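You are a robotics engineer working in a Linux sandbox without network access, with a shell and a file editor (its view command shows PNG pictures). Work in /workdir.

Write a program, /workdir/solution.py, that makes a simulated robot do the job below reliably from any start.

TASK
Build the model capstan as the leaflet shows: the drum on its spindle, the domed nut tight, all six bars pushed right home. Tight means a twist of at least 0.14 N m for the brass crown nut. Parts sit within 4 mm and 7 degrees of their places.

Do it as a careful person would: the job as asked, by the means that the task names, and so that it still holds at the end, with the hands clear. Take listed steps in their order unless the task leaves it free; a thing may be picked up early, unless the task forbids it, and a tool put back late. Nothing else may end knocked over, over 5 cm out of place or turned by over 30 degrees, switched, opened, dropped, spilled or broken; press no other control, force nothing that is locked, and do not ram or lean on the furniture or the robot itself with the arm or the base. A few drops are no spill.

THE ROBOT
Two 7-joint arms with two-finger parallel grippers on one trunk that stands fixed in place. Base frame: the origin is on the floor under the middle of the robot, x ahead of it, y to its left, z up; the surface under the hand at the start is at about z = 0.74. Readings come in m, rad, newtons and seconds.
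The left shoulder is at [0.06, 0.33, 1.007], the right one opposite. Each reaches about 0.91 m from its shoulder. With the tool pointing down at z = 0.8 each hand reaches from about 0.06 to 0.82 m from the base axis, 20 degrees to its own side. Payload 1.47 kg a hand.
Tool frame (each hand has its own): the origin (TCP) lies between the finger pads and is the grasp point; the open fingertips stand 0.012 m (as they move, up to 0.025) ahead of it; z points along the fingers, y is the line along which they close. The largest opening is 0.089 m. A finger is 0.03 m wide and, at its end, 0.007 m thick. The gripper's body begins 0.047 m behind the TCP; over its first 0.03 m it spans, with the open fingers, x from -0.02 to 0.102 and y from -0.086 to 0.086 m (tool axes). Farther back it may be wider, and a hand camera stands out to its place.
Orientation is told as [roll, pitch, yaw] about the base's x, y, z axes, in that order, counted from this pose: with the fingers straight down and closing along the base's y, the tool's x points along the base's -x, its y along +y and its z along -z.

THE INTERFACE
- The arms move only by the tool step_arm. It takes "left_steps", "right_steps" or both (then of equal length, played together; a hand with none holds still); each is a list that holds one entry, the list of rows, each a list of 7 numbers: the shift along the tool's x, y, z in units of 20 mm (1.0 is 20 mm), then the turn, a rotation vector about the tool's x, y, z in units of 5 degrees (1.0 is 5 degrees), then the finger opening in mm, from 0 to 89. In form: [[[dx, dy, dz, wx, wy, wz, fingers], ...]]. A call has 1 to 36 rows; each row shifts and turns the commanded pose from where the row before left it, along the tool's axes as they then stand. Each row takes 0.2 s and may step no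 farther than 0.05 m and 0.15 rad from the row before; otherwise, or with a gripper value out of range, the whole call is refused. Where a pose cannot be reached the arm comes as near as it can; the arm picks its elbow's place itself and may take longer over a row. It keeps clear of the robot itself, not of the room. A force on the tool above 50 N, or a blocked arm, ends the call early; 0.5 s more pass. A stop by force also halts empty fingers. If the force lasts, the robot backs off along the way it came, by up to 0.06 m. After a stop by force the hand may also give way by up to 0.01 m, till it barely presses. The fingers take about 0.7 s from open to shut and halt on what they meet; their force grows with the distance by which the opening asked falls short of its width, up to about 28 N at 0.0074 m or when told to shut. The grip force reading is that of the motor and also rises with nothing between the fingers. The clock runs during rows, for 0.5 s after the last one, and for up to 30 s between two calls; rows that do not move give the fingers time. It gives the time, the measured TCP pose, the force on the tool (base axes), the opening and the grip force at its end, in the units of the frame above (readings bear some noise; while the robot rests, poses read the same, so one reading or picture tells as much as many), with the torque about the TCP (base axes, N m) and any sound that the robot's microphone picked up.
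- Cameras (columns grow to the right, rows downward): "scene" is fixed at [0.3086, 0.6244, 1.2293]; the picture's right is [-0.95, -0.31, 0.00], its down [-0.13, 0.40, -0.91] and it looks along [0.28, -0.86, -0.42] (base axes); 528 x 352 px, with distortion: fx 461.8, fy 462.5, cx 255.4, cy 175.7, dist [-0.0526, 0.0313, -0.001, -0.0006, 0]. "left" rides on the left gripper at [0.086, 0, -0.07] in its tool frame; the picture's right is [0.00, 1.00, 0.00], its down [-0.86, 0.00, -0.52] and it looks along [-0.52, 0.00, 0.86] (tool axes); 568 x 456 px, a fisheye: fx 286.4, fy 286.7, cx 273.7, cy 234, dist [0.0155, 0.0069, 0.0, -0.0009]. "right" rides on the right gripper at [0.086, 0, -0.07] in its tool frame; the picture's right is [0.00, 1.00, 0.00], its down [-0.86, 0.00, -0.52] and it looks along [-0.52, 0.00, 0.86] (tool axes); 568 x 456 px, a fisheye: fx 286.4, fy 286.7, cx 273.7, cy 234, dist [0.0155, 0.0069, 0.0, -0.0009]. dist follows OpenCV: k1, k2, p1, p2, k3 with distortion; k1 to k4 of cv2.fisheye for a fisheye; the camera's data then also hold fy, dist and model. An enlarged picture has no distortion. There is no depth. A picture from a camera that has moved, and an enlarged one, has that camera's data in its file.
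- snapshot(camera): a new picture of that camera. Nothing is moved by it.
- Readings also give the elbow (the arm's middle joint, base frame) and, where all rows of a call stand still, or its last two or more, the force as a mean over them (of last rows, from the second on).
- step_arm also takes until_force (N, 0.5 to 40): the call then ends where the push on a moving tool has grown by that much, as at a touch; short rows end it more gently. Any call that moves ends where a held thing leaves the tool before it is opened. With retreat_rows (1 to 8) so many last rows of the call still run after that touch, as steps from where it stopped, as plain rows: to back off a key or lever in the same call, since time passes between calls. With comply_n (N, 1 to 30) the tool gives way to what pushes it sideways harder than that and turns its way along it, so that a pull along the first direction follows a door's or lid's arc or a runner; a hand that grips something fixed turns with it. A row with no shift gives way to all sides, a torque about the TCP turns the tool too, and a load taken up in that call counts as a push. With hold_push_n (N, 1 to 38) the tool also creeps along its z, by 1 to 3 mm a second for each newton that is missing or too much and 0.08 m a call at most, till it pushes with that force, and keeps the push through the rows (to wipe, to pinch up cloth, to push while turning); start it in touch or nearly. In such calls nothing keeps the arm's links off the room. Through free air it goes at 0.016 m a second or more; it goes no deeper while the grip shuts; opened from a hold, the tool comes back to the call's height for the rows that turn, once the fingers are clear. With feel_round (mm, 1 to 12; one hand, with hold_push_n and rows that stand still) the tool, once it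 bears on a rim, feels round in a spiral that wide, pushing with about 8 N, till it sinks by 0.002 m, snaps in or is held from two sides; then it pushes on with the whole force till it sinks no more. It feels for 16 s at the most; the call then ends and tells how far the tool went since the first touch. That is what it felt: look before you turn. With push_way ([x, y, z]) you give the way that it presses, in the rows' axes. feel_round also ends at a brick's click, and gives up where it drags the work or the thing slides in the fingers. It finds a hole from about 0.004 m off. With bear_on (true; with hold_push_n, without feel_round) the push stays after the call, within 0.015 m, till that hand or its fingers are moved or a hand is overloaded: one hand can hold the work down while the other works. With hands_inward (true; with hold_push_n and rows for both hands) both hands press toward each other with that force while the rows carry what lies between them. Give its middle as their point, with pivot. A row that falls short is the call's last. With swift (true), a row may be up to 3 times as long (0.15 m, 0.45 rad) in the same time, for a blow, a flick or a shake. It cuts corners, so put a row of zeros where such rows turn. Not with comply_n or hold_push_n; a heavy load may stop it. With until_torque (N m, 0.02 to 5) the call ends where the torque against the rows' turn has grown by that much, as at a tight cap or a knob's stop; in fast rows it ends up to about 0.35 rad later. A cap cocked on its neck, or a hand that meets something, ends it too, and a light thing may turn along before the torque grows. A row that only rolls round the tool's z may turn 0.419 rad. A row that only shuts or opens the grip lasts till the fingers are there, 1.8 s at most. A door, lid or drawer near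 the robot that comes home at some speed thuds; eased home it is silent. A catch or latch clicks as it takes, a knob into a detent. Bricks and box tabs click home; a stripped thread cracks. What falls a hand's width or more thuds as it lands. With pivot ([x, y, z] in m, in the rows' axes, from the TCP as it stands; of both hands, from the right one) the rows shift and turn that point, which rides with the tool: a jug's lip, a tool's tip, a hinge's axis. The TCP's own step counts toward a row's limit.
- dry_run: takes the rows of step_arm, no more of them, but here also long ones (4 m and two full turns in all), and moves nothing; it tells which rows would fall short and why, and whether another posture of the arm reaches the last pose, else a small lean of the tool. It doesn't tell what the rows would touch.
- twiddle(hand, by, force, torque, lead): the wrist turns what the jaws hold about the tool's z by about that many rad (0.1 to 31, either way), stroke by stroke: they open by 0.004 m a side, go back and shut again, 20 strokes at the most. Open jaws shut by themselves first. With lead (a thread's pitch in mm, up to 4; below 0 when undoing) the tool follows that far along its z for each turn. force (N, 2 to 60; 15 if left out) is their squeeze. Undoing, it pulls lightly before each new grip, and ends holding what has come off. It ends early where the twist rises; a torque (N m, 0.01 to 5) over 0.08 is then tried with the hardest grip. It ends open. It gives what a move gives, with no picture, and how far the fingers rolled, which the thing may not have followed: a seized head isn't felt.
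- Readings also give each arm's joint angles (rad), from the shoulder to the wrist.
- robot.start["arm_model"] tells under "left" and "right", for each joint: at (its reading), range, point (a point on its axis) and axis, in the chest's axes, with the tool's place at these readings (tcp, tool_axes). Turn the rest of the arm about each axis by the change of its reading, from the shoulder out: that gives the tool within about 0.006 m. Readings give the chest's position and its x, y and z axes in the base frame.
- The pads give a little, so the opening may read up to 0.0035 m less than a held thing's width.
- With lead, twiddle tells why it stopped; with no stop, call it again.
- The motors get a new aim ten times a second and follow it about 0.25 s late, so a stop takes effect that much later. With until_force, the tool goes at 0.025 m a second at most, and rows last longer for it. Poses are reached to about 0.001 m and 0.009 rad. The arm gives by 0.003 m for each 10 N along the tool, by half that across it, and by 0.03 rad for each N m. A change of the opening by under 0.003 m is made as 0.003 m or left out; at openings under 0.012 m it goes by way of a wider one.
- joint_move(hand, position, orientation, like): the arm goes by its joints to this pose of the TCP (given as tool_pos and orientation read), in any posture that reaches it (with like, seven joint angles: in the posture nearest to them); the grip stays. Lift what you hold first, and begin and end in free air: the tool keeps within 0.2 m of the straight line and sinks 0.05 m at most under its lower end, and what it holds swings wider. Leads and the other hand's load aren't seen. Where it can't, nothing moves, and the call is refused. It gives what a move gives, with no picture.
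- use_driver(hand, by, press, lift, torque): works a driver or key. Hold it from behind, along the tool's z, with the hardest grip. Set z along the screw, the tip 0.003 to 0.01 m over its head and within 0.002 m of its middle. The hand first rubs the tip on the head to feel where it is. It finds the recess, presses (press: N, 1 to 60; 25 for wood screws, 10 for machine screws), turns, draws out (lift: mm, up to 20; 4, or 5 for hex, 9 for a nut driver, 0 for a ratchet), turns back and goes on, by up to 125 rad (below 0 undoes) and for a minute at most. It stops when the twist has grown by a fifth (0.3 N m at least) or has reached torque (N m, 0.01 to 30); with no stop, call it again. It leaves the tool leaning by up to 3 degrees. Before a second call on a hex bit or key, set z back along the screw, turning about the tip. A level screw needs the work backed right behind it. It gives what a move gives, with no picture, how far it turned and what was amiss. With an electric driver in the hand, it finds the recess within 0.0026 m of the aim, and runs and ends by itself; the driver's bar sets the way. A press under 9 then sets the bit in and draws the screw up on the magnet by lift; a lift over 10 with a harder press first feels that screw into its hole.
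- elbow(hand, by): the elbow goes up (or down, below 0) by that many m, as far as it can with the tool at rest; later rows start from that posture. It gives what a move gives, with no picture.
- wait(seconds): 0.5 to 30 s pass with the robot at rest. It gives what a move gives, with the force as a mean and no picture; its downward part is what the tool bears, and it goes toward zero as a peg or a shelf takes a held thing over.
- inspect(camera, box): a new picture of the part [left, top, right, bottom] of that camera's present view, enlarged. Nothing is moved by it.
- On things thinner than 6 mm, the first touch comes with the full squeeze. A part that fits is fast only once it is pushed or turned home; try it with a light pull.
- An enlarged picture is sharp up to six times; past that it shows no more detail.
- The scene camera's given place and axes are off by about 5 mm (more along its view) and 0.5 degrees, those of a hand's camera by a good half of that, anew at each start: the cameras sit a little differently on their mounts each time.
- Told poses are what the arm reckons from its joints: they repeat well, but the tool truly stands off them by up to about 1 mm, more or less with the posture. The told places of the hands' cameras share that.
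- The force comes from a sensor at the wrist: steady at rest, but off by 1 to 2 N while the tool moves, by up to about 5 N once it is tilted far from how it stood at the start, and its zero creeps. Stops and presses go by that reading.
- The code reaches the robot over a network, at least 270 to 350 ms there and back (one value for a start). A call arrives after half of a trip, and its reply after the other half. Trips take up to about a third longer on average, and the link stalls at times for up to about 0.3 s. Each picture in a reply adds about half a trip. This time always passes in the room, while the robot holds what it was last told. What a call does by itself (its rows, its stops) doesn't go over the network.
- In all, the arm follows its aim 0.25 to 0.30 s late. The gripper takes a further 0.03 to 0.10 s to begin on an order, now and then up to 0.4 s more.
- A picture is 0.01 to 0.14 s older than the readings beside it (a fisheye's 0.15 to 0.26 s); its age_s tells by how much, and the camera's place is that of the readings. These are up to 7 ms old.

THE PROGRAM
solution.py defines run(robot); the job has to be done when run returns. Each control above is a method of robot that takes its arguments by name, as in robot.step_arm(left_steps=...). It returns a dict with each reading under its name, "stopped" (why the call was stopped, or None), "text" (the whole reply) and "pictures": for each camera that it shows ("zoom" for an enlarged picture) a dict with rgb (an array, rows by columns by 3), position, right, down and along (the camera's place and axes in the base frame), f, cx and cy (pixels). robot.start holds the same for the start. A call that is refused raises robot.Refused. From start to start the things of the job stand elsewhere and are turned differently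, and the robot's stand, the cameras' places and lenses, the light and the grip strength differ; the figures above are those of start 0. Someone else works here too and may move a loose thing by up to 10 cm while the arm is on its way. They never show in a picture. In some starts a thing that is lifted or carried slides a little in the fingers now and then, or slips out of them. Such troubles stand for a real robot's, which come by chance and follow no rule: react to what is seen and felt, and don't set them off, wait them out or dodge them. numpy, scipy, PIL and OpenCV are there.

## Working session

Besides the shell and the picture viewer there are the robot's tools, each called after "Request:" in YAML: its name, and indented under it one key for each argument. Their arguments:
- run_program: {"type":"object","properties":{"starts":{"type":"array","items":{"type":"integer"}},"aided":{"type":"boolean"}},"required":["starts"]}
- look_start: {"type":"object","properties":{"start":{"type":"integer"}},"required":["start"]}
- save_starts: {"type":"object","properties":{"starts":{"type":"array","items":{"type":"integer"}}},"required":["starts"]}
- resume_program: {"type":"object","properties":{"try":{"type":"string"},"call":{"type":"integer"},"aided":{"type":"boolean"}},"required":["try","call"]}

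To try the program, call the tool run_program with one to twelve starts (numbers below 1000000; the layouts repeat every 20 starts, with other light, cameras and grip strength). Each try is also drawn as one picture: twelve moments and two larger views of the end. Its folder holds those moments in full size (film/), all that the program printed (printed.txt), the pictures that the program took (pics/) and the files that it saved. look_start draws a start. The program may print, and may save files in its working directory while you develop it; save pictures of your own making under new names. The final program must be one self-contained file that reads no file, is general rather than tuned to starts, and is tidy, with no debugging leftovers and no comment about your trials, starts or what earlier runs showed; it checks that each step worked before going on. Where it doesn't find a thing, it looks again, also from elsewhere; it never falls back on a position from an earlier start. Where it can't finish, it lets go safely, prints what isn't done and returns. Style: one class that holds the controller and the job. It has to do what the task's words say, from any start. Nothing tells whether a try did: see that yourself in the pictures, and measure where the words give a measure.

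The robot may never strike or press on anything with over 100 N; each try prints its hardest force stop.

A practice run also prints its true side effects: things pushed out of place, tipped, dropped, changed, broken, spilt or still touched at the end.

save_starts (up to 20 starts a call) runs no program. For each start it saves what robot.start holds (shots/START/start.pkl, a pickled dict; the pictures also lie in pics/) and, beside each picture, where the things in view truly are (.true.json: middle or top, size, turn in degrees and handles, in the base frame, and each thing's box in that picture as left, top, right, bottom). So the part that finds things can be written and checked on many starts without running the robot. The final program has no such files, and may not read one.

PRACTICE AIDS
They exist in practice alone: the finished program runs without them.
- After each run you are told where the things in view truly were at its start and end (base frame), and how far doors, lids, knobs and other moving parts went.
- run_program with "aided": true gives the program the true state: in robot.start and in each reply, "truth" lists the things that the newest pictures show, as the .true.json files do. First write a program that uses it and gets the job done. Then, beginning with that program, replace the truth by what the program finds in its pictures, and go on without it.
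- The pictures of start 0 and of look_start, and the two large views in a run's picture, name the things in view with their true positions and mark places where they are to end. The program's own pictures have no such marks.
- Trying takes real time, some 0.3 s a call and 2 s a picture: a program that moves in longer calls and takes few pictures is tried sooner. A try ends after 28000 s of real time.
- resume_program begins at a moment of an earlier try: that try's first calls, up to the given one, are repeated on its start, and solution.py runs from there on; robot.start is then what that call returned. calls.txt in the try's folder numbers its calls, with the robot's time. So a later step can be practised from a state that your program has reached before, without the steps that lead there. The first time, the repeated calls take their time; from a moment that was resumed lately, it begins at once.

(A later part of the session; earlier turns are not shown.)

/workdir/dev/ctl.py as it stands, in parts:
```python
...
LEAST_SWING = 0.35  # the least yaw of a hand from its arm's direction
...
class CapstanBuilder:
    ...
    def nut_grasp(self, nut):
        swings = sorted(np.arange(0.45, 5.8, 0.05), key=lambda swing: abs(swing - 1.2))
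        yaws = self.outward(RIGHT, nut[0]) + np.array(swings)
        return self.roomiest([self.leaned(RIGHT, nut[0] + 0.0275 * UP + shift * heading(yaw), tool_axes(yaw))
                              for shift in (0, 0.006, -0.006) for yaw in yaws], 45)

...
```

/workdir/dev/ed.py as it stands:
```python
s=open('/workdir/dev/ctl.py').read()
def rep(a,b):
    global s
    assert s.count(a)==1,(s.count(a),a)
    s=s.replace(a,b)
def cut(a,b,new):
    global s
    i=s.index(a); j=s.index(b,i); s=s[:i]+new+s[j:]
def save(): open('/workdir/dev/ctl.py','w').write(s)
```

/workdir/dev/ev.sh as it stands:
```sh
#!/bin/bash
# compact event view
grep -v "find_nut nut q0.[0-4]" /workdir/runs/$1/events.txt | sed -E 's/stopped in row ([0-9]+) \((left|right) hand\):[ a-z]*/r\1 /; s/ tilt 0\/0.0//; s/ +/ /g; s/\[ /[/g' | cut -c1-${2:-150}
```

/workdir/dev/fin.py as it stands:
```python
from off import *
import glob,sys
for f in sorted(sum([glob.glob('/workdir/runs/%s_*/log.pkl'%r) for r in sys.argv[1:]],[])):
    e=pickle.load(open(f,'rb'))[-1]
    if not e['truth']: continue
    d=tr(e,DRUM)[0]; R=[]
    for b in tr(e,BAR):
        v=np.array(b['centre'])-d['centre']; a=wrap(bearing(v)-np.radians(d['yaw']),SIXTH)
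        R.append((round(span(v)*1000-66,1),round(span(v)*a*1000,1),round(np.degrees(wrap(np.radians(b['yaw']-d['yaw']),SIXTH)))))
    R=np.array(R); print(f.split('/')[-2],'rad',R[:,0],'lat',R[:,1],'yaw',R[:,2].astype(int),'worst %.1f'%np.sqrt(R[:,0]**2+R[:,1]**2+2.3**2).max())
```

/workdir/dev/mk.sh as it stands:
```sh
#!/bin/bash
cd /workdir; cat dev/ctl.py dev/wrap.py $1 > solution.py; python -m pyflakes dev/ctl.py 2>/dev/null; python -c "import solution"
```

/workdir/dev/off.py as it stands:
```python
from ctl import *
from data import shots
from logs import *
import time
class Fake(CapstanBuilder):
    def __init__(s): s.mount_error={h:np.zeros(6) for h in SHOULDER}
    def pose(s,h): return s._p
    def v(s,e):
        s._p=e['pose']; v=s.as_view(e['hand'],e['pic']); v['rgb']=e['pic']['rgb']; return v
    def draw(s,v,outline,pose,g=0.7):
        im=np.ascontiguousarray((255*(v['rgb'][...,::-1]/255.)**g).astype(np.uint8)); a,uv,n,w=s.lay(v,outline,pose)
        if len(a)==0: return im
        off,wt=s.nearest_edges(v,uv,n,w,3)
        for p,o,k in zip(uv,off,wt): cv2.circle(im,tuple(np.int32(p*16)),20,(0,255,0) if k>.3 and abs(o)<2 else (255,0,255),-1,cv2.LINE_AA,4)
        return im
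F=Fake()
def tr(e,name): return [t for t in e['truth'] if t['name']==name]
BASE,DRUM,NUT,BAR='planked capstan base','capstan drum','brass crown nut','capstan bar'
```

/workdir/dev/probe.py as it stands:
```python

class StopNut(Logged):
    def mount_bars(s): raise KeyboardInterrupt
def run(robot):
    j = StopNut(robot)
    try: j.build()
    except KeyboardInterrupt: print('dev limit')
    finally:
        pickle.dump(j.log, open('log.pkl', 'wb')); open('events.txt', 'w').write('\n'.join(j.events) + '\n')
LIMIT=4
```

View /workdir/dev/a.png

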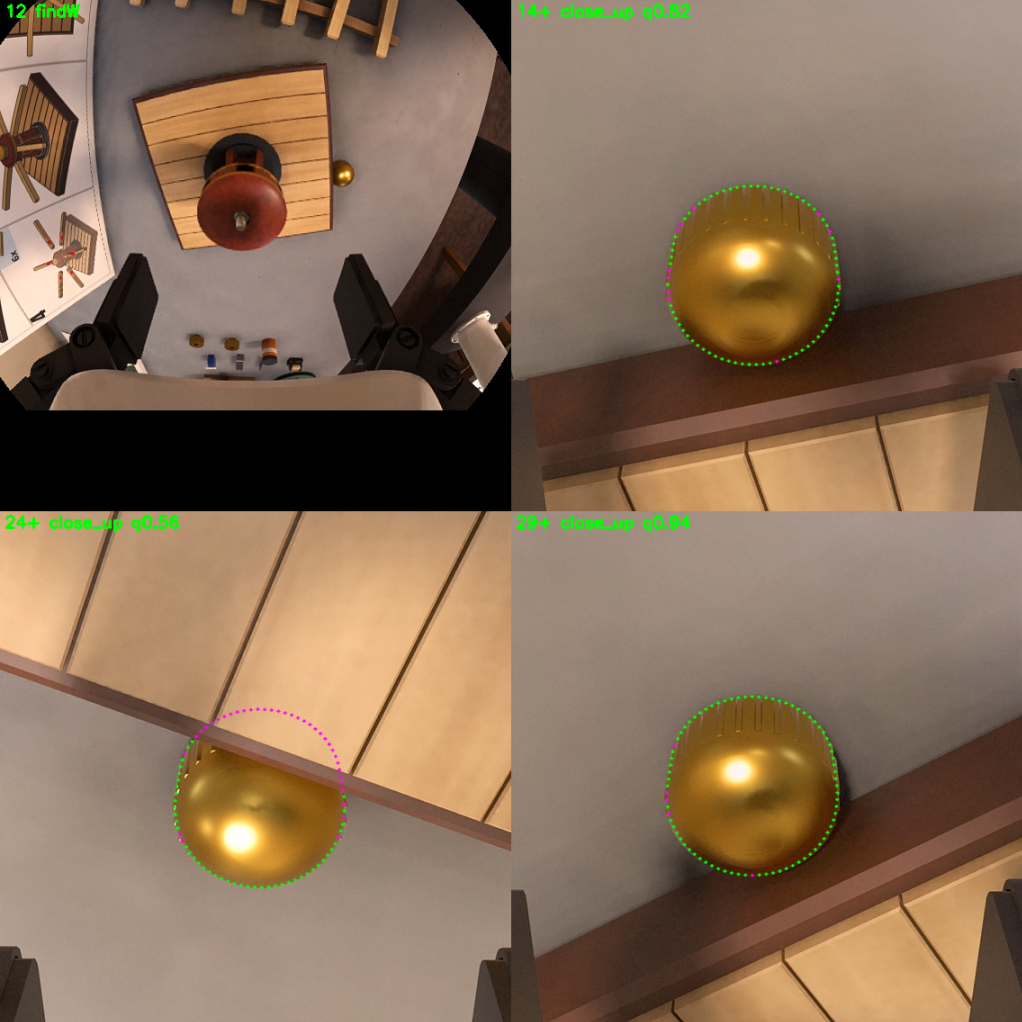

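```bash
cd /workdir/dev; python - <<'E'
from ed import *
rep("swings = sorted(np.arange(0.45, 5.8, 0.05), key=lambda swing: abs(swing - 1.2))","swings = sorted(np.linspace(LEAST_SWING, 2 * np.pi - LEAST_SWING, 110), key=lambda swing: abs(swing - 1.2))")
rep("for shift in (0, 0.006, -0.006) for yaw in yaws], 45)","for shift in (0, 0.008, -0.008) for yaw in yaws], 45)")
save()
E
cd ..; dev/mk.sh dev/probe.py
```

```text
(no output)
```

Request:
resume_program:
  try: "032_start13"
  call: 68
  aided: true

```text
start 13: the program ran to its end; ended at 448 s after 82 calls; force stops 0; side effects: none; picture: runs/050_start13/film.png
truly, at the start (base frame, m): planked capstan base middle [0.704, -0.005, 0.798], turned -164.0 degrees; capstan drum middle [0.643, 0.183, 0.778], turned -135.0 degrees; capstan bar middle [0.575, -0.191, 0.757], turned -94.0 degrees; capstan bar middle [0.617, -0.195, 0.757], turned -99.0 degrees; capstan bar middle [0.659, -0.199, 0.757], turned -95.0 degrees; capstan bar middle [0.701, -0.204, 0.757], turned -93.0 degrees; capstan bar middle [0.743, -0.208, 0.757], turned -98.0 degrees; capstan bar middle [0.784, -0.212, 0.757], turned -96.0 degrees; brass crown nut middle [0.493, -0.099, 0.748], turned -130.0 degrees; orange funnel middle [0.608, 0.31, 0.761], turned -90.0 degrees; safety goggles middle [0.25, -0.65, 0.987], turned -180.0 degrees; towing winch middle [0.541, 0.385, 0.753], turned -96.0 degrees; brass thumb nut middle [0.673, 0.31, 0.748], turned 90.0 degrees; ballast bar middle [0.603, 0.385, 0.748], turned -93.0 degrees; ballast bar middle [0.653, 0.385, 0.748], turned -87.0 degrees; bar rest middle [0.68, -0.202, 0.746], turned -96.0 degrees
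truly, at the end (base frame, m): planked capstan base middle [0.687, -0.014, 0.798], turned -164.0 degrees; capstan drum middle [0.686, -0.015, 0.807], turned -148.0 degrees; capstan bar middle [0.575, -0.191, 0.757], turned -94.0 degrees; capstan bar middle [0.617, -0.195, 0.757], turned -99.0 degrees; capstan bar middle [0.659, -0.199, 0.757], turned -95.0 degrees; capstan bar middle [0.701, -0.204, 0.757], turned -93.0 degrees; capstan bar middle [0.743, -0.208, 0.757], turned -98.0 degrees; capstan bar middle [0.784, -0.212, 0.757], turned -96.0 degrees; brass crown nut middle [0.687, -0.014, 0.854], turned -52.0 degrees; bar rest middle [0.68, -0.202, 0.746], turned -96.0 degrees; capstan leaflet middle [0.939, -0.048, 0.873], turned -93.0 degrees; towing winch middle [0.541, 0.385, 0.753], turned -96.0 degrees; orange funnel middle [0.608, 0.31, 0.761], turned -90.0 degrees; brass thumb nut middle [0.673, 0.31, 0.748], turned 90.0 degrees; ballast bar middle [0.603, 0.385, 0.748], turned -93.0 degrees; brass thumb nut middle [0.735, 0.31, 0.748], turned 90.0 degrees
dev limit
```

```bash
cd /workdir; cp dev/ctl.py dev/ctl_051.py; echo "LIMIT=8" > dev/probe.py; dev/mk.sh dev/probe.py
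```

```text
(no output)
```

Request:
run_program:
  starts: [300,301,302,303,304,305,306,307,308,309]
  aided: true

```text
start 300: the program ran to its end; ended at 917 s after 355 calls; force stops 0; side effects: none; picture: runs/051_start300/film.png
truly, at the start (base frame, m): planked capstan base middle [0.51, -0.052, 0.798], turned -93.0 degrees; capstan drum middle [0.552, 0.103, 0.778], turned -97.0 degrees; capstan bar middle [0.554, -0.316, 0.757], turned -77.0 degrees; capstan bar middle [0.595, -0.308, 0.757], turned -82.0 degrees; capstan bar middle [0.636, -0.3, 0.757], turned -78.0 degrees; capstan bar middle [0.677, -0.292, 0.757], turned -76.0 degrees; capstan bar middle [0.719, -0.285, 0.757], turned -81.0 degrees; capstan bar middle [0.76, -0.277, 0.757], turned -79.0 degrees; brass crown nut middle [0.504, -0.181, 0.748], turned 45.0 degrees; orange funnel middle [0.508, 0.26, 0.761], turned -90.0 degrees; bar rest middle [0.657, -0.296, 0.746], turned -79.0 degrees; brass thumb nut middle [0.573, 0.26, 0.748], turned 90.0 degrees; towing winch middle [0.441, 0.335, 0.753], turned -96.0 degrees
truly, at the end (base frame, m): planked capstan base middle [0.513, -0.053, 0.798], turned -92.0 degrees; capstan drum middle [0.513, -0.052, 0.807], turned -34.0 degrees; capstan bar middle [0.568, -0.089, 0.83], turned -33.0 degrees; capstan bar middle [0.573, -0.023, 0.83], turned 27.0 degrees; capstan bar middle [0.517, 0.014, 0.83], turned 86.0 degrees; capstan bar middle [0.458, -0.015, 0.83], turned 146.0 degrees; capstan bar middle [0.453, -0.08, 0.83], turned -155.0 degrees; capstan bar middle [0.509, -0.118, 0.83], turned -93.0 degrees; brass crown nut middle [0.513, -0.053, 0.854], turned 66.0 degrees; towing winch middle [0.441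, 0.335, 0.753], turned -96.0 degrees; bar rest middle [0.657, -0.296, 0.746], turned -79.0 degrees; ballast bar middle [0.503, 0.335, 0.748], turned -93.0 degrees; orange funnel middle [0.508, 0.26, 0.761], turned -90.0 degrees; green tugboat deck middle [0.411, 0.562, 0.754], turned -90.0 degrees; ballast bar middle [0.553, 0.335, 0.748], turned -87.0 degrees; brass thumb nut middle [0.573, 0.26, 0.748], turned 90.0 degrees
nut tight: the part slipped out of the fingers
the capstan is built

start 301: the program ran to its end; ended at 803 s after 316 calls; force stops 0; side effects: none; picture: runs/051_start301/film.png
truly, at the start (base frame, m): planked capstan base middle [0.679, -0.045, 0.798], turned -93.0 degrees; capstan drum middle [0.663, 0.158, 0.778], turned 46.0 degrees; capstan bar middle [0.493, -0.256, 0.757], turned -87.0 degrees; capstan bar middle [0.535, -0.255, 0.757], turned -92.0 degrees; capstan bar middle [0.577, -0.255, 0.757], turned -88.0 degrees; capstan bar middle [0.619, -0.254, 0.757], turned -86.0 degrees; capstan bar middle [0.661, -0.253, 0.757], turned -91.0 degrees; capstan bar middle [0.703, -0.253, 0.757], turned -89.0 degrees; brass crown nut middle [0.487, -0.093, 0.748], turned 43.0 degrees; orange funnel middle [0.558, 0.31, 0.761], turned -90.0 degrees; bar rest middle [0.598, -0.254, 0.746], turned -89.0 degrees; brass thumb nut middle [0.623, 0.31, 0.748], turned 90.0 degrees; towing winch middle [0.491, 0.385, 0.753], turned -96.0 degrees; brass thumb nut middle [0.685, 0.31, 0.748], turned 90.0 degrees; ballast bar middle [0.553, 0.385, 0.748], turned -93.0 degrees; ballast bar middle [0.603, 0.385, 0.748], turned -87.0 degrees
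truly, at the end (base frame, m): planked capstan base middle [0.68, -0.044, 0.798], turned -93.0 degrees; capstan drum middle [0.68, -0.045, 0.807], turned 86.0 degrees; capstan bar middle [0.685, 0.021, 0.83], turned 85.0 degrees; capstan bar middle [0.74, -0.015, 0.83], turned 26.0 degrees; capstan bar middle [0.736, -0.081, 0.83], turned -33.0 degrees; capstan bar middle [0.62, -0.073, 0.83], turned -155.0 degrees; capstan bar middle [0.625, -0.007, 0.83], turned 146.0 degrees; capstan bar middle [0.675, -0.111, 0.83], turned -94.0 degrees; brass crown nut middle [0.68, -0.044, 0.854], turned 44.0 degrees; bar rest middle [0.598, -0.254, 0.746], turned -89.0 degrees; towing winch middle [0.491, 0.385, 0.753], turned -96.0 degrees; orange funnel middle [0.558, 0.31, 0.761], turned -90.0 degrees; ballast bar middle [0.603, 0.385, 0.748], turned -87.0 degrees; green tugboat deck middle [0.461, 0.612, 0.754], turned -90.0 degrees; brass thumb nut middle [0.623, 0.31, 0.748], turned 90.0 degrees; blue rudder servo middle [0.658, 0.385, 0.754], turned -80.0 degrees
nut tight: the part slipped out of the fingers
the capstan is built

start 302: the program ran to its end; ended at 509 s after 333 calls; force stops 0; side effects: none; picture: runs/051_start302/film.png
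truly, at the start (base frame, m): planked capstan base middle [0.64, -0.025, 0.798], turned -141.0 degrees; capstan drum middle [0.672, 0.155, 0.778], turned -60.0 degrees; capstan bar middle [0.52, -0.299, 0.757], turned -73.0 degrees; capstan bar middle [0.561, -0.288, 0.757], turned -78.0 degrees; capstan bar middle [0.601, -0.277, 0.757], turned -74.0 degrees; capstan bar middle [0.642, -0.265, 0.757], turned -72.0 degrees; capstan bar middle [0.682, -0.254, 0.757], turned -77.0 degrees; capstan bar middle [0.723, -0.243, 0.757], turned -75.0 degrees; brass crown nut middle [0.474, 0.059, 0.748], turned 148.0 degrees; safety goggles middle [0.2, -0.65, 0.987], turned 180.0 degrees; bar rest middle [0.621, -0.271, 0.746], turned -75.0 degrees
truly, at the end (base frame, m): planked capstan base middle [0.64, -0.025, 0.798], turned -141.0 degrees; capstan drum middle [0.639, -0.025, 0.807], turned -78.0 degrees; capstan bar middle [0.52, -0.299, 0.757], turned -73.0 degrees; capstan bar middle [0.561, -0.288, 0.757], turned -78.0 degrees; capstan bar middle [0.601, -0.277, 0.757], turned -74.0 degrees; capstan bar middle [0.642, -0.265, 0.757], turned -72.0 degrees; capstan bar middle [0.682, -0.254, 0.757], turned -77.0 degrees; capstan bar middle [0.723, -0.243, 0.757], turned -75.0 degrees; brass crown nut middle [0.456, 0.052, 0.748], turned 77.0 degrees; bar rest middle [0.621, -0.271, 0.746], turned -75.0 degrees; towing winch middle [0.491, 0.385, 0.753], turned -96.0 degrees; orange funnel middle [0.558, 0.31, 0.761], turned -90.0 degrees; ballast bar middle [0.603, 0.385, 0.748], turned -87.0 degrees; green tugboat deck middle [0.461, 0.612, 0.754], turned -90.0 degrees; brass thumb nut middle [0.623, 0.31, 0.748], turned 90.0 degrees; blue rudder servo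 middle [0.658, 0.385, 0.754], turned -80.0 degrees
nut tight: the part slipped out of the fingers
nut tight: the crown nut is not in sight
nut tight: the crown nut is not in sight
nut tight: the part is no longer where it was seen
nut tight: the part is no longer where it was seen
nut tight: the part is no longer where it was seen
nut tight: the part is no longer where it was seen
nut tight: the part is no longer where it was seen
dev limit

start 303: the program ran to its end; ended at 904 s after 363 calls; force stops 0; side effects: none; picture: runs/051_start303/film.png
truly, at the start (base frame, m): planked capstan base middle [0.547, -0.031, 0.798], turned -23.0 degrees; capstan drum middle [0.468, 0.185, 0.778], turned 47.0 degrees; capstan bar middle [0.402, -0.211, 0.757], turned -108.0 degrees; capstan bar middle [0.442, -0.225, 0.757], turned -113.0 degrees; capstan bar middle [0.481, -0.24, 0.757], turned -109.0 degrees; capstan bar middle [0.521, -0.254, 0.757], turned -107.0 degrees; capstan bar middle [0.56, -0.269, 0.757], turned -112.0 degrees; capstan bar middle [0.599, -0.283, 0.757], turned -110.0 degrees; brass crown nut middle [0.385, -0.082, 0.748], turned 138.0 degrees; safety goggles middle [0.15, -0.65, 0.987], turned 180.0 degrees; bar rest middle [0.501, -0.247, 0.746], turned -110.0 degrees; capstan leaflet middle [0.808, -0.051, 0.873], turned -93.0 degrees; orange funnel middle [0.508, 0.31, 0.761], turned -90.0 degrees; brass thumb nut middle [0.573, 0.31, 0.748], turned 90.0 degrees
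truly, at the end (base frame, m): planked capstan base middle [0.547, -0.029, 0.798], turned -23.0 degrees; capstan drum middle [0.547, -0.029, 0.807], turned 100.0 degrees; capstan bar middle [0.485, -0.006, 0.83], turned 160.0 degrees; capstan bar middle [0.61, -0.05, 0.83], turned -18.0 degrees; capstan bar middle [0.535, 0.036, 0.83], turned 101.0 degrees; capstan bar middle [0.597, 0.015, 0.83], turned 42.0 degrees; capstan bar middle [0.558, -0.094, 0.83], turned -81.0 degrees; capstan bar middle [0.496, -0.071, 0.83], turned -140.0 degrees; brass crown nut middle [0.547, -0.029, 0.854], turned 109.0 degrees; bar rest middle [0.501, -0.247, 0.746], turned -110.0 degrees; towing winch middle [0.441, 0.385, 0.753], turned -96.0 degrees; orange funnel middle [0.508, 0.31, 0.761], turned -90.0 degrees; ballast bar middle [0.503, 0.385, 0.748], turned -93.0 degrees; ballast bar middle [0.553, 0.385, 0.748], turned -87.0 degrees; brass thumb nut middle [0.573, 0.31, 0.748], turned 90.0 degrees; green tugboat deck middle [0.411, 0.612, 0.754], turned -90.0 degrees
drum on the spindle: the drum is not where it was seen
six bars home: the part slipped out of the fingers
the capstan is built

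start 304: the program ran to its end; ended at 845 s after 337 calls; force stops 0; side effects: none; picture: runs/051_start304/film.png
truly, at the start (base frame, m): planked capstan base middle [0.645, -0.122, 0.798], turned 80.0 degrees; capstan drum middle [0.661, 0.088, 0.778], turned -113.0 degrees; capstan bar middle [0.453, -0.395, 0.757], turned -62.0 degrees; capstan bar middle [0.491, -0.377, 0.757], turned -67.0 degrees; capstan bar middle [0.529, -0.359, 0.757], turned -63.0 degrees; capstan bar middle [0.567, -0.341, 0.757], turned -61.0 degrees; capstan bar middle [0.604, -0.322, 0.757], turned -66.0 degrees; capstan bar middle [0.642, -0.304, 0.757], turned -64.0 degrees; brass crown nut middle [0.435, -0.154, 0.748], turned 35.0 degrees; bar rest middle [0.548, -0.35, 0.746], turned -64.0 degrees; orange funnel middle [0.558, 0.21, 0.761], turned -90.0 degrees; brass thumb nut middle [0.623, 0.21, 0.748], turned 90.0 degrees; safety goggles middle [0.2, -0.75, 0.987], turned -180.0 degrees; brass thumb nut middle [0.685, 0.21, 0.748], turned 90.0 degrees; towing winch middle [0.491, 0.285, 0.753], turned -96.0 degrees; ballast bar middle [0.553, 0.285, 0.748], turned -93.0 degrees
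truly, at the end (base frame, m): planked capstan base middle [0.645, -0.122, 0.798], turned 80.0 degrees; capstan drum middle [0.646, -0.121, 0.807], turned -38.0 degrees; capstan bar middle [0.654, -0.055, 0.83], turned 83.0 degrees; capstan bar middle [0.699, -0.162, 0.83], turned -37.0 degrees; capstan bar middle [0.707, -0.096, 0.83], turned 23.0 degrees; capstan bar middle [0.593, -0.081, 0.83], turned 142.0 degrees; capstan bar middle [0.584, -0.146, 0.83], turned -158.0 degrees; capstan bar middle [0.634, -0.187, 0.83], turned -100.0 degrees; brass crown nut middle [0.645, -0.122, 0.854], turned 30.0 degrees; bar rest middle [0.548, -0.35, 0.746], turned -64.0 degrees; towing winch middle [0.491, 0.285, 0.753], turned -96.0 degrees; green tugboat deck middle [0.461, 0.512, 0.754], turned -90.0 degrees; ballast bar middle [0.553, 0.285, 0.748], turned -93.0 degrees; orange funnel middle [0.558, 0.21, 0.761], turned -90.0 degrees; ballast bar middle [0.603, 0.285, 0.748], turned -87.0 degrees; open tugboat hull middle [0.618, 0.512, 0.788], turned -90.0 degrees
the capstan is built

start 305: the program ran to its end; ended at 1008 s after 405 calls; force stops 0; side effects: none; picture: runs/051_start305/film.png
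truly, at the start (base frame, m): planked capstan base middle [0.456, 0.025, 0.798], turned 92.0 degrees; capstan drum middle [0.444, 0.178, 0.778], turned -67.0 degrees; capstan bar middle [0.388, -0.189, 0.757], turned -86.0 degrees; capstan bar middle [0.43, -0.188, 0.757], turned -91.0 degrees; capstan bar middle [0.472, -0.187, 0.757], turned -87.0 degrees; capstan bar middle [0.514, -0.186, 0.757], turned -85.0 degrees; capstan bar middle [0.556, -0.184, 0.757], turned -90.0 degrees; capstan bar middle [0.598, -0.183, 0.757], turned -88.0 degrees; brass crown nut middle [0.295, -0.192, 0.748], turned 12.0 degrees; bar rest middle [0.493, -0.186, 0.746], turned -88.0 degrees; orange funnel middle [0.458, 0.31, 0.761], turned -90.0 degrees; brass thumb nut middle [0.523, 0.31, 0.748], turned 90.0 degrees; capstan leaflet middle [0.786, 0.059, 0.873], turned -91.0 degrees; brass thumb nut middle [0.585, 0.31, 0.748], turned 90.0 degrees; ballast bar middle [0.453, 0.385, 0.748], turned -93.0 degrees; ballast bar middle [0.503, 0.385, 0.748], turned -87.0 degrees
truly, at the end (base frame, m): planked capstan base middle [0.454, 0.025, 0.798], turned 92.0 degrees; capstan drum middle [0.454, 0.025, 0.807], turned -28.0 degrees; capstan bar middle [0.456, -0.041, 0.83], turned -88.0 degrees; capstan bar middle [0.513, -0.005, 0.83], turned -27.0 degrees; capstan bar middle [0.398, -0.01, 0.83], turned -147.0 degrees; capstan bar middle [0.51, 0.062, 0.83], turned 33.0 degrees; capstan bar middle [0.395, 0.056, 0.83], turned 153.0 degrees; capstan bar middle [0.451, 0.092, 0.83], turned 93.0 degrees; brass crown nut middle [0.454, 0.025, 0.854], turned 22.0 degrees; towing winch middle [0.391, 0.385, 0.753], turned -96.0 degrees; orange funnel middle [0.458, 0.31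, 0.761], turned -90.0 degrees; ballast bar middle [0.453, 0.385, 0.748], turned -93.0 degrees; bar rest middle [0.493, -0.186, 0.746], turned -88.0 degrees; ballast bar middle [0.503, 0.385, 0.748], turned -87.0 degrees; brass thumb nut middle [0.523, 0.31, 0.748], turned 90.0 degrees; blue rudder servo middle [0.558, 0.385, 0.754], turned -80.0 degrees
drum on the spindle: the part is no longer where it was seen
drum on the spindle: the part slipped out of the fingers
the capstan is built

start 306: the program ran to its end; ended at 865 s after 338 calls; force stops 0; side effects: none; picture: runs/051_start306/film.png
truly, at the start (base frame, m): planked capstan base middle [0.631, -0.075, 0.798], turned -63.0 degrees; capstan drum middle [0.577, 0.109, 0.778], turned -55.0 degrees; capstan bar middle [0.442, -0.271, 0.757], turned -112.0 degrees; capstan bar middle [0.48, -0.288, 0.757], turned -117.0 degrees; capstan bar middle [0.518, -0.305, 0.757], turned -113.0 degrees; capstan bar middle [0.557, -0.323, 0.757], turned -111.0 degrees; capstan bar middle [0.595, -0.34, 0.757], turned -116.0 degrees; capstan bar middle [0.633, -0.357, 0.757], turned -114.0 degrees; brass crown nut middle [0.445, -0.098, 0.748], turned -147.0 degrees; bar rest middle [0.537, -0.314, 0.746], turned -114.0 degrees; safety goggles middle [0.2, -0.7, 0.987], turned 180.0 degrees; orange funnel middle [0.558, 0.26, 0.761], turned -90.0 degrees; brass thumb nut middle [0.623, 0.26, 0.748], turned 90.0 degrees; brass thumb nut middle [0.685, 0.26, 0.748], turned 90.0 degrees
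truly, at the end (base frame, m): planked capstan base middle [0.631, -0.075, 0.798], turned -63.0 degrees; capstan drum middle [0.632, -0.075, 0.807], turned -4.0 degrees; capstan bar middle [0.661, -0.135, 0.83], turned -63.0 degrees; capstan bar middle [0.698, -0.078, 0.83], turned -2.0 degrees; capstan bar middle [0.668, -0.019, 0.83], turned 57.0 degrees; capstan bar middle [0.565, -0.071, 0.83], turned 177.0 degrees; capstan bar middle [0.601, -0.016, 0.83], turned 118.0 degrees; capstan bar middle [0.595, -0.13, 0.83], turned -124.0 degrees; brass crown nut middle [0.631, -0.075, 0.854], turned -155.0 degrees; bar rest middle [0.537, -0.314, 0.746], turned -114.0 degrees; towing winch middle [0.491, 0.335, 0.753], turned -96.0 degrees; orange funnel middle [0.558, 0.26, 0.761], turned -90.0 degrees; green tugboat deck middle [0.461, 0.562, 0.754], turned -90.0 degrees; ballast bar middle [0.603, 0.335, 0.748], turned -87.0 degrees; brass thumb nut middle [0.623, 0.26, 0.748], turned 90.0 degrees; blue rudder servo middle [0.658, 0.335, 0.754], turned -80.0 degrees
the capstan is built

start 307: the program ran to its end; ended at 818 s after 311 calls; force stops 0; side effects: none; picture: runs/051_start307/film.png
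truly, at the start (base frame, m): planked capstan base middle [0.58, -0.008, 0.798], turned -144.0 degrees; capstan drum middle [0.52, 0.163, 0.778], turned -89.0 degrees; capstan bar middle [0.467, -0.265, 0.757], turned -73.0 degrees; capstan bar middle [0.508, -0.254, 0.757], turned -78.0 degrees; capstan bar middle [0.548, -0.244, 0.757], turned -74.0 degrees; capstan bar middle [0.589, -0.233, 0.757], turned -72.0 degrees; capstan bar middle [0.629, -0.222, 0.757], turned -77.0 degrees; capstan bar middle [0.67, -0.211, 0.757], turned -75.0 degrees; brass crown nut middle [0.42, -0.035, 0.748], turned 82.0 degrees; orange funnel middle [0.508, 0.31, 0.761], turned -90.0 degrees; brass thumb nut middle [0.573, 0.31, 0.748], turned 90.0 degrees; brass thumb nut middle [0.635, 0.31, 0.748], turned 90.0 degrees; towing winch middle [0.441, 0.385, 0.753], turned -96.0 degrees; ballast bar middle [0.503, 0.385, 0.748], turned -93.0 degrees; bar rest middle [0.569, -0.238, 0.746], turned -75.0 degrees; ballast bar middle [0.553, 0.385, 0.748], turned -87.0 degrees
truly, at the end (base frame, m): planked capstan base middle [0.58, -0.008, 0.798], turned -144.0 degrees; capstan drum middle [0.58, -0.008, 0.807], turned -22.0 degrees; capstan bar middle [0.642, -0.031, 0.83], turned -20.0 degrees; capstan bar middle [0.588, -0.074, 0.83], turned -84.0 degrees; capstan bar middle [0.518, 0.015, 0.83], turned 160.0 degrees; capstan bar middle [0.569, 0.058, 0.83], turned 100.0 degrees; capstan bar middle [0.632, 0.035, 0.83], turned 40.0 degrees; capstan bar middle [0.528, -0.049, 0.83], turned -141.0 degrees; brass crown nut middle [0.58, -0.008, 0.854], turned 74.0 degrees; bar rest middle [0.569, -0.238, 0.746], turned -75.0 degrees; towing winch middle [0.441, 0.385,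 0.753], turned -96.0 degrees; orange funnel middle [0.508, 0.31, 0.761], turned -90.0 degrees; ballast bar middle [0.553, 0.385, 0.748], turned -87.0 degrees; brass thumb nut middle [0.573, 0.31, 0.748], turned 90.0 degrees; blue rudder servo middle [0.608, 0.385, 0.754], turned -80.0 degrees; brass thumb nut middle [0.635, 0.31, 0.748], turned 90.0 degrees
the capstan is built

start 308: the program ran to its end; ended at 880 s after 342 calls; force stops 0; side effects: none; picture: runs/051_start308/film.png
truly, at the start (base frame, m): planked capstan base middle [0.601, -0.019, 0.798], turned -78.0 degrees; capstan drum middle [0.618, 0.153, 0.778], turned -61.0 degrees; capstan bar middle [0.5, -0.246, 0.757], turned -83.0 degrees; capstan bar middle [0.542, -0.242, 0.757], turned -88.0 degrees; capstan bar middle [0.584, -0.239, 0.757], turned -84.0 degrees; capstan bar middle [0.626, -0.235, 0.757], turned -82.0 degrees; capstan bar middle [0.668, -0.232, 0.757], turned -87.0 degrees; capstan bar middle [0.71, -0.228, 0.757], turned -85.0 degrees; brass crown nut middle [0.423, -0.132, 0.748], turned -28.0 degrees; orange funnel middle [0.508, 0.31, 0.761], turned -90.0 degrees; bar rest middle [0.605, -0.237, 0.746], turned -85.0 degrees; brass thumb nut middle [0.573, 0.31, 0.748], turned 90.0 degrees; brass thumb nut middle [0.635, 0.31, 0.748], turned 90.0 degrees; towing winch middle [0.441, 0.385, 0.753], turned -96.0 degrees; ballast bar middle [0.503, 0.385, 0.748], turned -93.0 degrees; ballast bar middle [0.553, 0.385, 0.748], turned -87.0 degrees
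truly, at the end (base frame, m): planked capstan base middle [0.599, -0.019, 0.798], turned -78.0 degrees; capstan drum middle [0.6, -0.019, 0.807], turned -18.0 degrees; capstan bar middle [0.663, -0.039, 0.83], turned -17.0 degrees; capstan bar middle [0.612, -0.084, 0.83], turned -79.0 degrees; capstan bar middle [0.536, 0.0, 0.83], turned 164.0 degrees; capstan bar middle [0.648, 0.027, 0.83], turned 44.0 degrees; capstan bar middle [0.584, 0.046, 0.83], turned 104.0 degrees; capstan bar middle [0.55, -0.063, 0.83], turned -138.0 degrees; brass crown nut middle [0.599, -0.019, 0.854], turned -28.0 degrees; bar rest middle [0.605, -0.237, 0.746], turned -85.0 degrees; orange funnel middle [0.508, 0.31, 0.761], turned -90.0 degrees; brass thumb nut middle [0.573, 0.31, 0.748], turned 90.0 degrees; blue rudder servo middle [0.608, 0.385, 0.754], turned -80.0 degrees; brass thumb nut middle [0.635, 0.31, 0.748], turned 90.0 degrees; capstan leaflet middle [0.869, -0.109, 0.873], turned -92.0 degrees
drum on the spindle: the drum is not where it was seen
the capstan is built

start 309: the program ran to its end; ended at 976 s after 380 calls; force stops 0; side effects: none; picture: runs/051_start309/film.png
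truly, at the start (base frame, m): planked capstan base middle [0.709, -0.016, 0.798], turned -12.0 degrees; capstan drum middle [0.723, 0.191, 0.778], turned -93.0 degrees; capstan bar middle [0.548, -0.258, 0.757], turned -81.0 degrees; capstan bar middle [0.589, -0.253, 0.757], turned -86.0 degrees; capstan bar middle [0.631, -0.248, 0.757], turned -82.0 degrees; capstan bar middle [0.673, -0.243, 0.757], turned -80.0 degrees; capstan bar middle [0.714, -0.238, 0.757], turned -85.0 degrees; capstan bar middle [0.756, -0.233, 0.757], turned -83.0 degrees; brass crown nut middle [0.564, -0.054, 0.748], turned 58.0 degrees; bar rest middle [0.652, -0.246, 0.746], turned -83.0 degrees; safety goggles middle [0.25, -0.65, 0.987], turned -180.0 degrees
truly, at the end (base frame, m): planked capstan base middle [0.689, -0.025, 0.798], turned -13.0 degrees; capstan drum middle [0.689, -0.025, 0.807], turned -76.0 degrees; capstan bar middle [0.754, -0.042, 0.83], turned -14.0 degrees; capstan bar middle [0.706, -0.089, 0.83], turned -76.0 degrees; capstan bar middle [0.736, 0.023, 0.83], turned 46.0 degrees; capstan bar middle [0.672, 0.039, 0.83], turned 106.0 degrees; capstan bar middle [0.625, -0.008, 0.83], turned 166.0 degrees; capstan bar middle [0.642, -0.072, 0.83], turned -135.0 degrees; brass crown nut middle [0.689, -0.025, 0.854], turned 40.0 degrees; bar rest middle [0.652, -0.246, 0.746], turned -83.0 degrees; towing winch middle [0.541, 0.385, 0.753], turned -96.0 degrees; orange funnel middle [0.608, 0.31, 0.761], turned -90.0 degrees; ballast bar middle [0.603, 0.385, 0.748], turned -93.0 degrees; ballast bar middle [0.653, 0.385, 0.748], turned -87.0 degrees; brass thumb nut middle [0.673, 0.31, 0.748], turned 90.0 degrees; safety goggles middle [0.25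, -0.65, 0.987], turned -180.0 degrees
nut tight: the part is no longer where it was seen
the capstan is built
```

```bash
cd /workdir; for s in 300 301 302; do echo == $s; dev/ev.sh 051_start$s 250 | grep -n -B4 -A7 "slipped" | head -24; done; grep -h "straddle" runs/051_*/events.txt | awk '$5+0<0.772 || 1' | grep "0.76[78]\]" | head -20
```

```text
== 300
21- 90.0 shine 1.52
22- 96.3 #25 close_up nut q0.86 [0.5042 -0.1816 0.74 ] err [0.6 -0.2 0. ] 
23- 96.3 straddle [0.504 -0.182 0.767] swing 1.22 room 28.7
24- 108.8 > go r5 ; the commanded pose is now the measured one [0.3396, 0.36, 1.0003] [-0.2, -0.1, 0.0]
25: 108.8 PROBLEM the part slipped out of the fingers ['mount_nut', 'place_nut', 'sight_base', 'travel', 'go', 'follow'] [0.5034, -0.1814, 0.8577] [0.003, -0.002, 1.549] [0.005, 0.15, 0.323, 2.204, -0.063, 0.798, 1.96] 
26- 116.1 #26 sight_base capstan q0.81 [0.5118 -0.0525 0.769 ] err [0.7 -0.7 -0. ] 
27- 116.1 #27 nut_height dome q0.02 [0.5118 -0.0525 0.8407] err [-123.8 -38.3 -100.5] 
28- 116.1 #29 find_nut nut q0.78 [0.4947 -0.1816 0.7354] err [0.3 1.3 4.6] 
29- 116.1 shine 1.53
30- 122.4 #30 close_up nut q0.86 [0.4963 -0.1809 0.7401] err [-0.1 -0.3 -0. ] 
31- 122.4 straddle [0.496 -0.181 0.768] swing 1.22 room 28.5
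32- 135.3 #31 sight_base capstan q0.71 [0.5118 -0.0525 0.769 ] err [0.6 -0.7 0. ] 
== 301
24- 91.0 shine 0.87
25- 97.7 #25 close_up nut q0.86 [0.488 -0.0927 0.74 ] err [-0.1 -1. -0. ] 
26- 97.7 straddle [0.488 -0.093 0.768] swing 1.22 room 48.0
27- 110.1 > go r7 ; the commanded pose is now the measured one [0.3403, 0.3598, 1.0007] [-0.3, 0.6, 0.2]
28: 110.1 PROBLEM the part slipped out of the fingers ['mount_nut', 'place_nut', 'sight_base', 'travel', 'go', 'follow'] [0.488, -0.0929, 0.8954] [-0.005, 0.004, 1.731] [0.166, 0.154, 0.354, 2.082, -0.073, 0.913, 1.972] 
29- 117.5 #26 sight_base capstan q0.87 [0.68 -0.0452 0.7691] err [0.2 -0.9 -0.1] 
30- 117.5 #27 nut_height dome q0.00 [0.68 -0.0452 0.849 ] err [-35. -182. -109.7] 
31- 117.5 #29 find_nut nut q0.95 [0.5 -0.0917 0.7386] err [0.7 -0. 1.4] 
32- 117.5 shine 0.90
33- 124.3 #30 close_up nut q0.85 [0.5006 -0.0909 0.7401] err [0. -0.6 -0.1] 
34- 124.3 straddle [0.501 -0.091 0.768] swing 1.22 room 35.5
35- 139.9 #31 sight_base capstan q0.77 [0.6799 -0.0451 0.769 ] err [0.1 -0.9 0. ] 
== 302
25- 88.8 shine 1.13
26- 95.5 #25 close_up nut q0.75 [0.473 0.0593 0.7401] err [-0.7 0.8 -0. ] 
27- 95.5 straddle [0.473 0.059 0.768] swing 1.22 room 49.6
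28- 108.1 > go r6 ; the commanded pose is now the measured one [0.339, 0.3592, 1.0] [0.0, 0.3, 0.1]
29: 108.1 PROBLEM the part slipped out of the fingers ['mount_nut', 'place_nut', 'sight_base', 'travel', 'go', 'follow'] [0.4725, 0.0593, 0.8814] [0.0, 0.002, 1.972] [0.38, 0.442, 0.438, 1.752, -0.222, 0.995, 2.072] 
30- 115.7 #26 sight_base capstan q0.86 [0.6384 -0.0255 0.7691] err [0.3 1.6 -0.1] 
31- 115.7 #27 nut_height dome q0.00 [0.6384 -0.0255 0.849 ] err [98.7 -171.7 -109.3] tilt 180/0.0 
32- 115.7 #29 find_nut nut q0.64 [0.6224 0.3163 0.7391] err [-242.7 -196.6 0.5] tilt 180/0.0 
33- 115.7 shine 0.15
34- 115.7 #30 find_nut nut q0.62 [0.6853 0.3162 0.7388] err [-235.1 -259.1 0.7] tilt 180/0.0 
35- 115.7 shine 0.14
36- 115.7 #31 find_nut nut q0.75 [0.4504 0.0569 0.7405] err [-5.6 4.9 -0.5] tilt 180/0.0 
  96.3 straddle [ 0.504 -0.182  0.767] swing 1.22 room 28.7
 122.4 straddle [ 0.496 -0.181  0.768] swing 1.22 room 28.5
  97.7 straddle [ 0.488 -0.093  0.768] swing 1.22 room 48.0
 124.3 straddle [ 0.501 -0.091  0.768] swing 1.22 room 35.5
  95.5 straddle [0.473 0.059 0.768] swing 1.22 room 49.6
 114.5 straddle [ 0.385 -0.081  0.768] swing 1.68 room 16.1
  94.5 straddle [ 0.435 -0.153  0.768] swing 1.22 room 59.0
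 149.1 straddle [ 0.295 -0.191  0.768] swing 1.22 room 97.4
  97.8 straddle [ 0.445 -0.098  0.768] swing 1.22 room 26.8
  97.7 straddle [ 0.419 -0.034  0.768] swing 1.22 room 22.6
 118.3 straddle [ 0.422 -0.132  0.768] swing 1.22 room 49.6
 158.3 straddle [0.552 0.042 0.768] swing 1.22 room 21.9
```

```bash
cd /workdir; python dev/stats.py 051; cd dev; python fin.py 051
```

```text
051_start300 tries [1, 1, 1, 1, 1, 1] surveys 12 feel 0 rmax 0 ['the part slipped out of the fingers@108.8']
051_start301 tries [1, 1, 1, 1, 1, 1] surveys 9 feel 0 rmax 0 ['the part slipped out of the fingers@110.1']
051_start302 tries [] surveys 0 feel 0 rmax  ['the part slipped out of the fingers@108.1', 'the crown nut is not in sight@153.3', 'the crown nut is not in sight@200.7', 'the part is no longer where it was seen@269.1', 'the part is no longer where it was seen@331.9', 'the part is no longer where it was seen@384.4', 'the part is no longer where it was seen@444.8', 'the part is no longer where it was seen@498.1']
051_start303 tries [1, 1, 1, 1, 1, 1] surveys 13 feel 0 rmax 0 ['the drum is not where it was seen@18.0', 'the part slipped out of the fingers@505.0']
051_start304 tries [2, 1, 1, 1, 1, 1] surveys 11 feel 0 rmax 0 []
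051_start305 tries [1, 2, 3, 1, 1, 1] surveys 12 feel 0 rmax 0 ['the part is no longer where it was seen@24.8', 'the part slipped out of the fingers@47.0']
051_start306 tries [1, 1, 1, 1, 1, 1] surveys 12 feel 0 rmax 0 []
051_start307 tries [1, 1, 1, 1, 1, 1] surveys 10 feel 0 rmax 0 []
051_start308 tries [1, 1, 1, 1, 1, 1] surveys 11 feel 0 rmax 0 ['the drum is not where it was seen@19.1']
051_start309 tries [3, 1, 1, 1, 1, 1] surveys 12 feel 0 rmax 0 ['the part is no longer where it was seen@129.7']
('calibrate', 'capstan', np.True_) 10 low [(0.81, '300'), (0.81, '307'), (0.82, '308')] med 0.85 maxerr 1.6
('calibrate', 'drum', np.False_) 2 high [(0.03, '303'), (0.01, '308')] med 0.03 
('calibrate', 'drum', np.True_) 10 low [(0.62, '304'), (0.69, '306'), (0.7, '305')] med 0.72 maxerr 0.9
('close_up', 'bar', np.True_) 55 low [(0.83, '307'), (0.83, '307'), (0.83, '307')] med 0.92 maxerr 1.5
('close_up', 'drum', np.False_) 1 high [(0.07, '305')] med 0.07 
('close_up', 'drum', np.True_) 11 low [(0.67, '300'), (0.67, '309'), (0.68, '301')] med 0.75 maxerr 1.2
('close_up', 'nut', np.False_) 1 high [(0.0, '309')] med 0.00 
('close_up', 'nut', np.True_) 17 low [(0.35, '302'), (0.36, '302'), (0.43, '302')] med 0.85 maxerr 5.6
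('drum_is_seated', 'capstan', np.True_) 24 low [(0.16, '305'), (0.17, '300'), (0.17, '301')] med 0.20 maxerr 1.8
('find_base', 'capstan', np.True_) 24 low [(0.16, '305'), (0.17, '300'), (0.17, '301')] med 0.20 maxerr 1.8
('find_base', 'disc', np.True_) 14 low [(0.94, '300'), (0.94, '308'), (0.95, '302')] med 0.95 maxerr 5.9
('find_drum', 'drum', np.True_) 14 low [(0.71, '305'), (0.74, '300'), (0.76, '305')] med 0.81 maxerr 5.9
('find_nut', 'nut', np.False_) 128 high [(0.74, '302'), (0.72, '302'), (0.72, '302')] med 0.36 
('find_nut', 'nut', np.True_) 37 low [(0.31, '302'), (0.34, '302'), (0.35, '302')] med 0.75 maxerr 5.6
('nut_height', 'dome', np.False_) 20 high [(0.06, '307'), (0.03, '309'), (0.03, '309')] med 0.01 
('nut_height', 'dome', np.True_) 36 low [(0.39, '303'), (0.54, '300'), (0.57, '305')] med 0.65 maxerr 1.3
('shine', '', np.False_) 36 high [(0.41, '302'), (0.39, '302'), (0.39, '302')] med 0.16 
('shine', '', np.True_) 31 low [(0.07, '302'), (0.08, '302'), (0.08, '302')] med 0.74 
('sight_base', 'capstan', np.True_) 147 low [(0.49, '309'), (0.55, '309'), (0.58, '303')] med 0.82 maxerr 5.3
('sight_base', 'disc', np.True_) 10 low [(0.92, '307'), (0.93, '309'), (0.94, '300')] med 0.94 maxerr 1.6
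('sight_base', 'top', np.True_) 102 low [(0.93, '300'), (0.93, '300'), (0.94, '300')] med 0.99 maxerr 1.6
('sight_held', 'bar', np.True_) 60 low [(0.7, '307'), (0.73, '303'), (0.74, '306')] med 0.81 maxerr 2.1
('sight_held', 'drum', np.False_) 1 high [(0.31, '308')] med 0.31 
('sight_held', 'drum', np.True_) 21 low [(0.18, '302'), (0.2, '301'), (0.24, '301')] med 0.52 maxerr 3.8
('sight_held', 'nut', np.True_) 9 low [(0.63, '308'), (0.69, '309'), (0.72, '307')] med 0.77 maxerr 1.1
('survey_bars', 'bar_end', np.True_) 59 low [(0.71, '301'), (0.73, '301'), (0.74, '304')] med 0.84 maxerr 1.9
051_start300 rad [0.3 0.6 0.1 0.3 0.2 0.1] lat [ 0.1 -0.2  0.6  0.1 -1.1  0.6] yaw [ 1  1  0  0 -1  1] worst 2.6
051_start301 rad [0.2 1.1 0.6 0.2 0.9 0.2] lat [-0.4  0.7  1.5 -1.1 -0.7 -0.4] yaw [-1  0  1 -1  0  0] worst 2.8
051_start302 rad [232.7 208.3 188.8 174.  167.  167.6] lat [ 127.9 -136.5  -91.5  -47.3   -5.6   37. ] yaw [5 0 4 6 1 3] worst 265.5
051_start303 rad [ 0.1  0.4  0.1  0.6 -0.1  0.1] lat [-0.4  1.8  0.5  1.6 -0.5 -0.6] yaw [ 0  2  1  2 -1  0] worst 2.9
051_start304 rad [ 0.5  1.  -0.1  0.4  0.9  1.1] lat [ 1.3  0.3  0.3  1.1 -0.  -2.7] yaw [ 1  1  1  0  0 -2] worst 3.7
051_start305 rad [0.  0.2 0.  1.1 0.6 1.1] lat [-0.3  1.2  0.   1.7  0.3  0.7] yaw [0 1 1 1 1 1] worst 3.1
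051_start306 rad [0.6 0.1 0.6 1.1 0.6 0.3] lat [-0.2  1.6  1.5  0.7  2.   0.1] yaw [1 2 1 1 2 0] worst 3.1
051_start307 rad [0.1 0.5 0.1 0.9 1.5 0.2] lat [ 1.9 -1.3  1.9  1.7  1.9  0.3] yaw [ 2 -2  2  2  2  1] worst 3.3
051_start308 rad [0.1 0.1 0.8 0.5 0.9 0.6] lat [ 0.4 -1.8  1.7  2.1  2.1 -0.8] yaw [ 1 -1  2  2  2  0] worst 3.2
051_start309 rad [1.2 0.2 1.2 0.2 0.2 0.5] lat [1.6 1.  1.9 1.  1.3 1.2] yaw [2 0 2 2 2 1] worst 3.2
```

```bash
cd /workdir; grep -H "slipped" runs/*/events.txt | sed -E 's/runs\///; s/\/events.txt//; s/PROBLEM the part slipped out of the fingers//; s/ +/ /g' | cut -c1-170; ls runs | wc -l; ls runs | sed 's/.*start//' | sort -un | tr '\n' ' '; echo; diff <(grep -A8 "def nut_grasp" dev/ctl_025.py) <(grep -A8 "def nut_grasp" dev/ctl.py); grep -n -B3 -A3 "10[0-9]\.[0-9]" runs/051_start302/calls.txt | cut -c1-200 | head -30
```

```text
018_start13: 36.6 ['mount_drum', 'sight_base', 'travel', 'go', 'follow']
020_start120: 37.8 ['mount_drum', 'sight_base', 'travel', 'go', 'follow']
020_start120: 512.0 ['mount_bars', 'insert_bar', 'sight_base', 'travel', 'go', 'follow']
025_start127: 36.8 ['mount_drum', 'sight_base', 'travel', 'go', 'follow'] [0.5186, 0.1624, 0.9303] [-0.004, -0.502, 0.203] [0.464, -0.105, -0.054, 2.416, -0.632, 0.49, -2
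025_start127: 126.3 ['mount_nut', 'place_nut', 'sight_base', 'travel', 'go', 'follow'] [0.4195, -0.0346, 0.8871] [0.003, -0.003, 2.688] [0.079, 0.106, 0.62, 2.178, -0.079
045_start4: 158.9 ['mount_drum', 'right_drum', 'put_back', 'travel', 'go', 'follow'] [0.6871, 0.0541, 0.914] [-0.025, -0.058, 2.026] [0.579, 0.948, -0.342, 0.803, 0.22, 1
046_start13: 152.1 ['mount_drum', 'sight_base', 'travel', 'travel', 'go', 'follow', 'follow'] [0.653, 0.1879, 0.9457] [0.002, -0.501, 0.316] [0.297, 0.244, -0.002, 1.948,
046_start13: 224.2 ['mount_drum', 'right_drum', 'put_back', 'travel', 'travel', 'go', 'follow', 'follow'] [0.6349, 0.1843, 0.8769] [-0.021, 0.689, 3.141] [0.59, 0.314, -0
051_start300: 108.8 ['mount_nut', 'place_nut', 'sight_base', 'travel', 'go', 'follow'] [0.5034, -0.1814, 0.8577] [0.003, -0.002, 1.549] [0.005, 0.15, 0.323, 2.204, -0.063
051_start301: 110.1 ['mount_nut', 'place_nut', 'sight_base', 'travel', 'go', 'follow'] [0.488, -0.0929, 0.8954] [-0.005, 0.004, 1.731] [0.166, 0.154, 0.354, 2.082, -0.073
051_start302: 108.1 ['mount_nut', 'place_nut', 'sight_base', 'travel', 'go', 'follow'] [0.4725, 0.0593, 0.8814] [0.0, 0.002, 1.972] [0.38, 0.442, 0.438, 1.752, -0.222, 0.
051_start303: 505.0 ['mount_bars', 'insert_bar', 'sight_base', 'travel', 'go', 'follow'] [0.48, -0.2391, 0.8469] [0.0, 0.007, 1.232] [0.852, 0.066, -0.639, 2.356, 0.049, 
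051_start305: 47.0 ['mount_drum', 'sight_base', 'travel', 'go', 'follow'] [0.4574, 0.1706, 0.9474] [0.089, -0.492, 0.03] [0.405, -0.337, 0.068, 2.581, -0.553, 0.571, -2.1
131
0 1 2 3 4 5 6 7 8 9 10 11 12 13 14 15 16 17 18 19 120 121 122 123 124 125 126 127 129 130 132 133 134 136 138 139 201 208 215 300 301 302 303 304 305 306 307 308 309 
2,4c2,5
<         place = nut[0] + 0.0275 * UP
<         yaws = self.outward(RIGHT, place) + np.array([1.2, 1.6, 0.8, 2.0, 2.4, 0.45, 2.8, 3.2])
<         return self.roomiest([self.leaned(RIGHT, place, tool_axes(yaw)) for yaw in yaws], 45)
---
>         swings = sorted(np.linspace(LEAST_SWING, 2 * np.pi - LEAST_SWING, 110), key=lambda swing: abs(swing - 1.2))
>         yaws = self.outward(RIGHT, nut[0]) + np.array(swings)
>         return self.roomiest([self.leaned(RIGHT, nut[0] + 0.0275 * UP + shift * heading(yaw), tool_axes(yaw))
>                               for shift in (0, 0.008, -0.008) for yaw in yaws], 45)
7,9c8,9
<         yaw = self.outward(RIGHT, bar[0]) + LEAST_SWING
<         place, axes = self.leaned(RIGHT, bar[0], tool_axes(yaw + (bearing(bar[1][:, 0]) - yaw) % np.pi))
<         return place - max(0.015, TABLE + 0.0275 - place[2]) * axes[:, 2], axes
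---
>         """At the bar's middle or else, with the very fingertips, toward either end."""
>         first = self.outward(RIGHT, bar[0]) + LEAST_SWING
50-50 95.9 s inspect
51-51 97.7 s step_arm
52-52 99.0 s step_arm
53:53 100.3 s step_arm
54:54 101.6 s step_arm
55:55 104.1 s step_arm
56:56 106.0 s step_arm
57:57 108.1 s step_arm
58:58 109.7 s step_arm
59-59 111.6 s step_arm
60-60 115.7 s step_arm
61-61 116.0 s inspect
```

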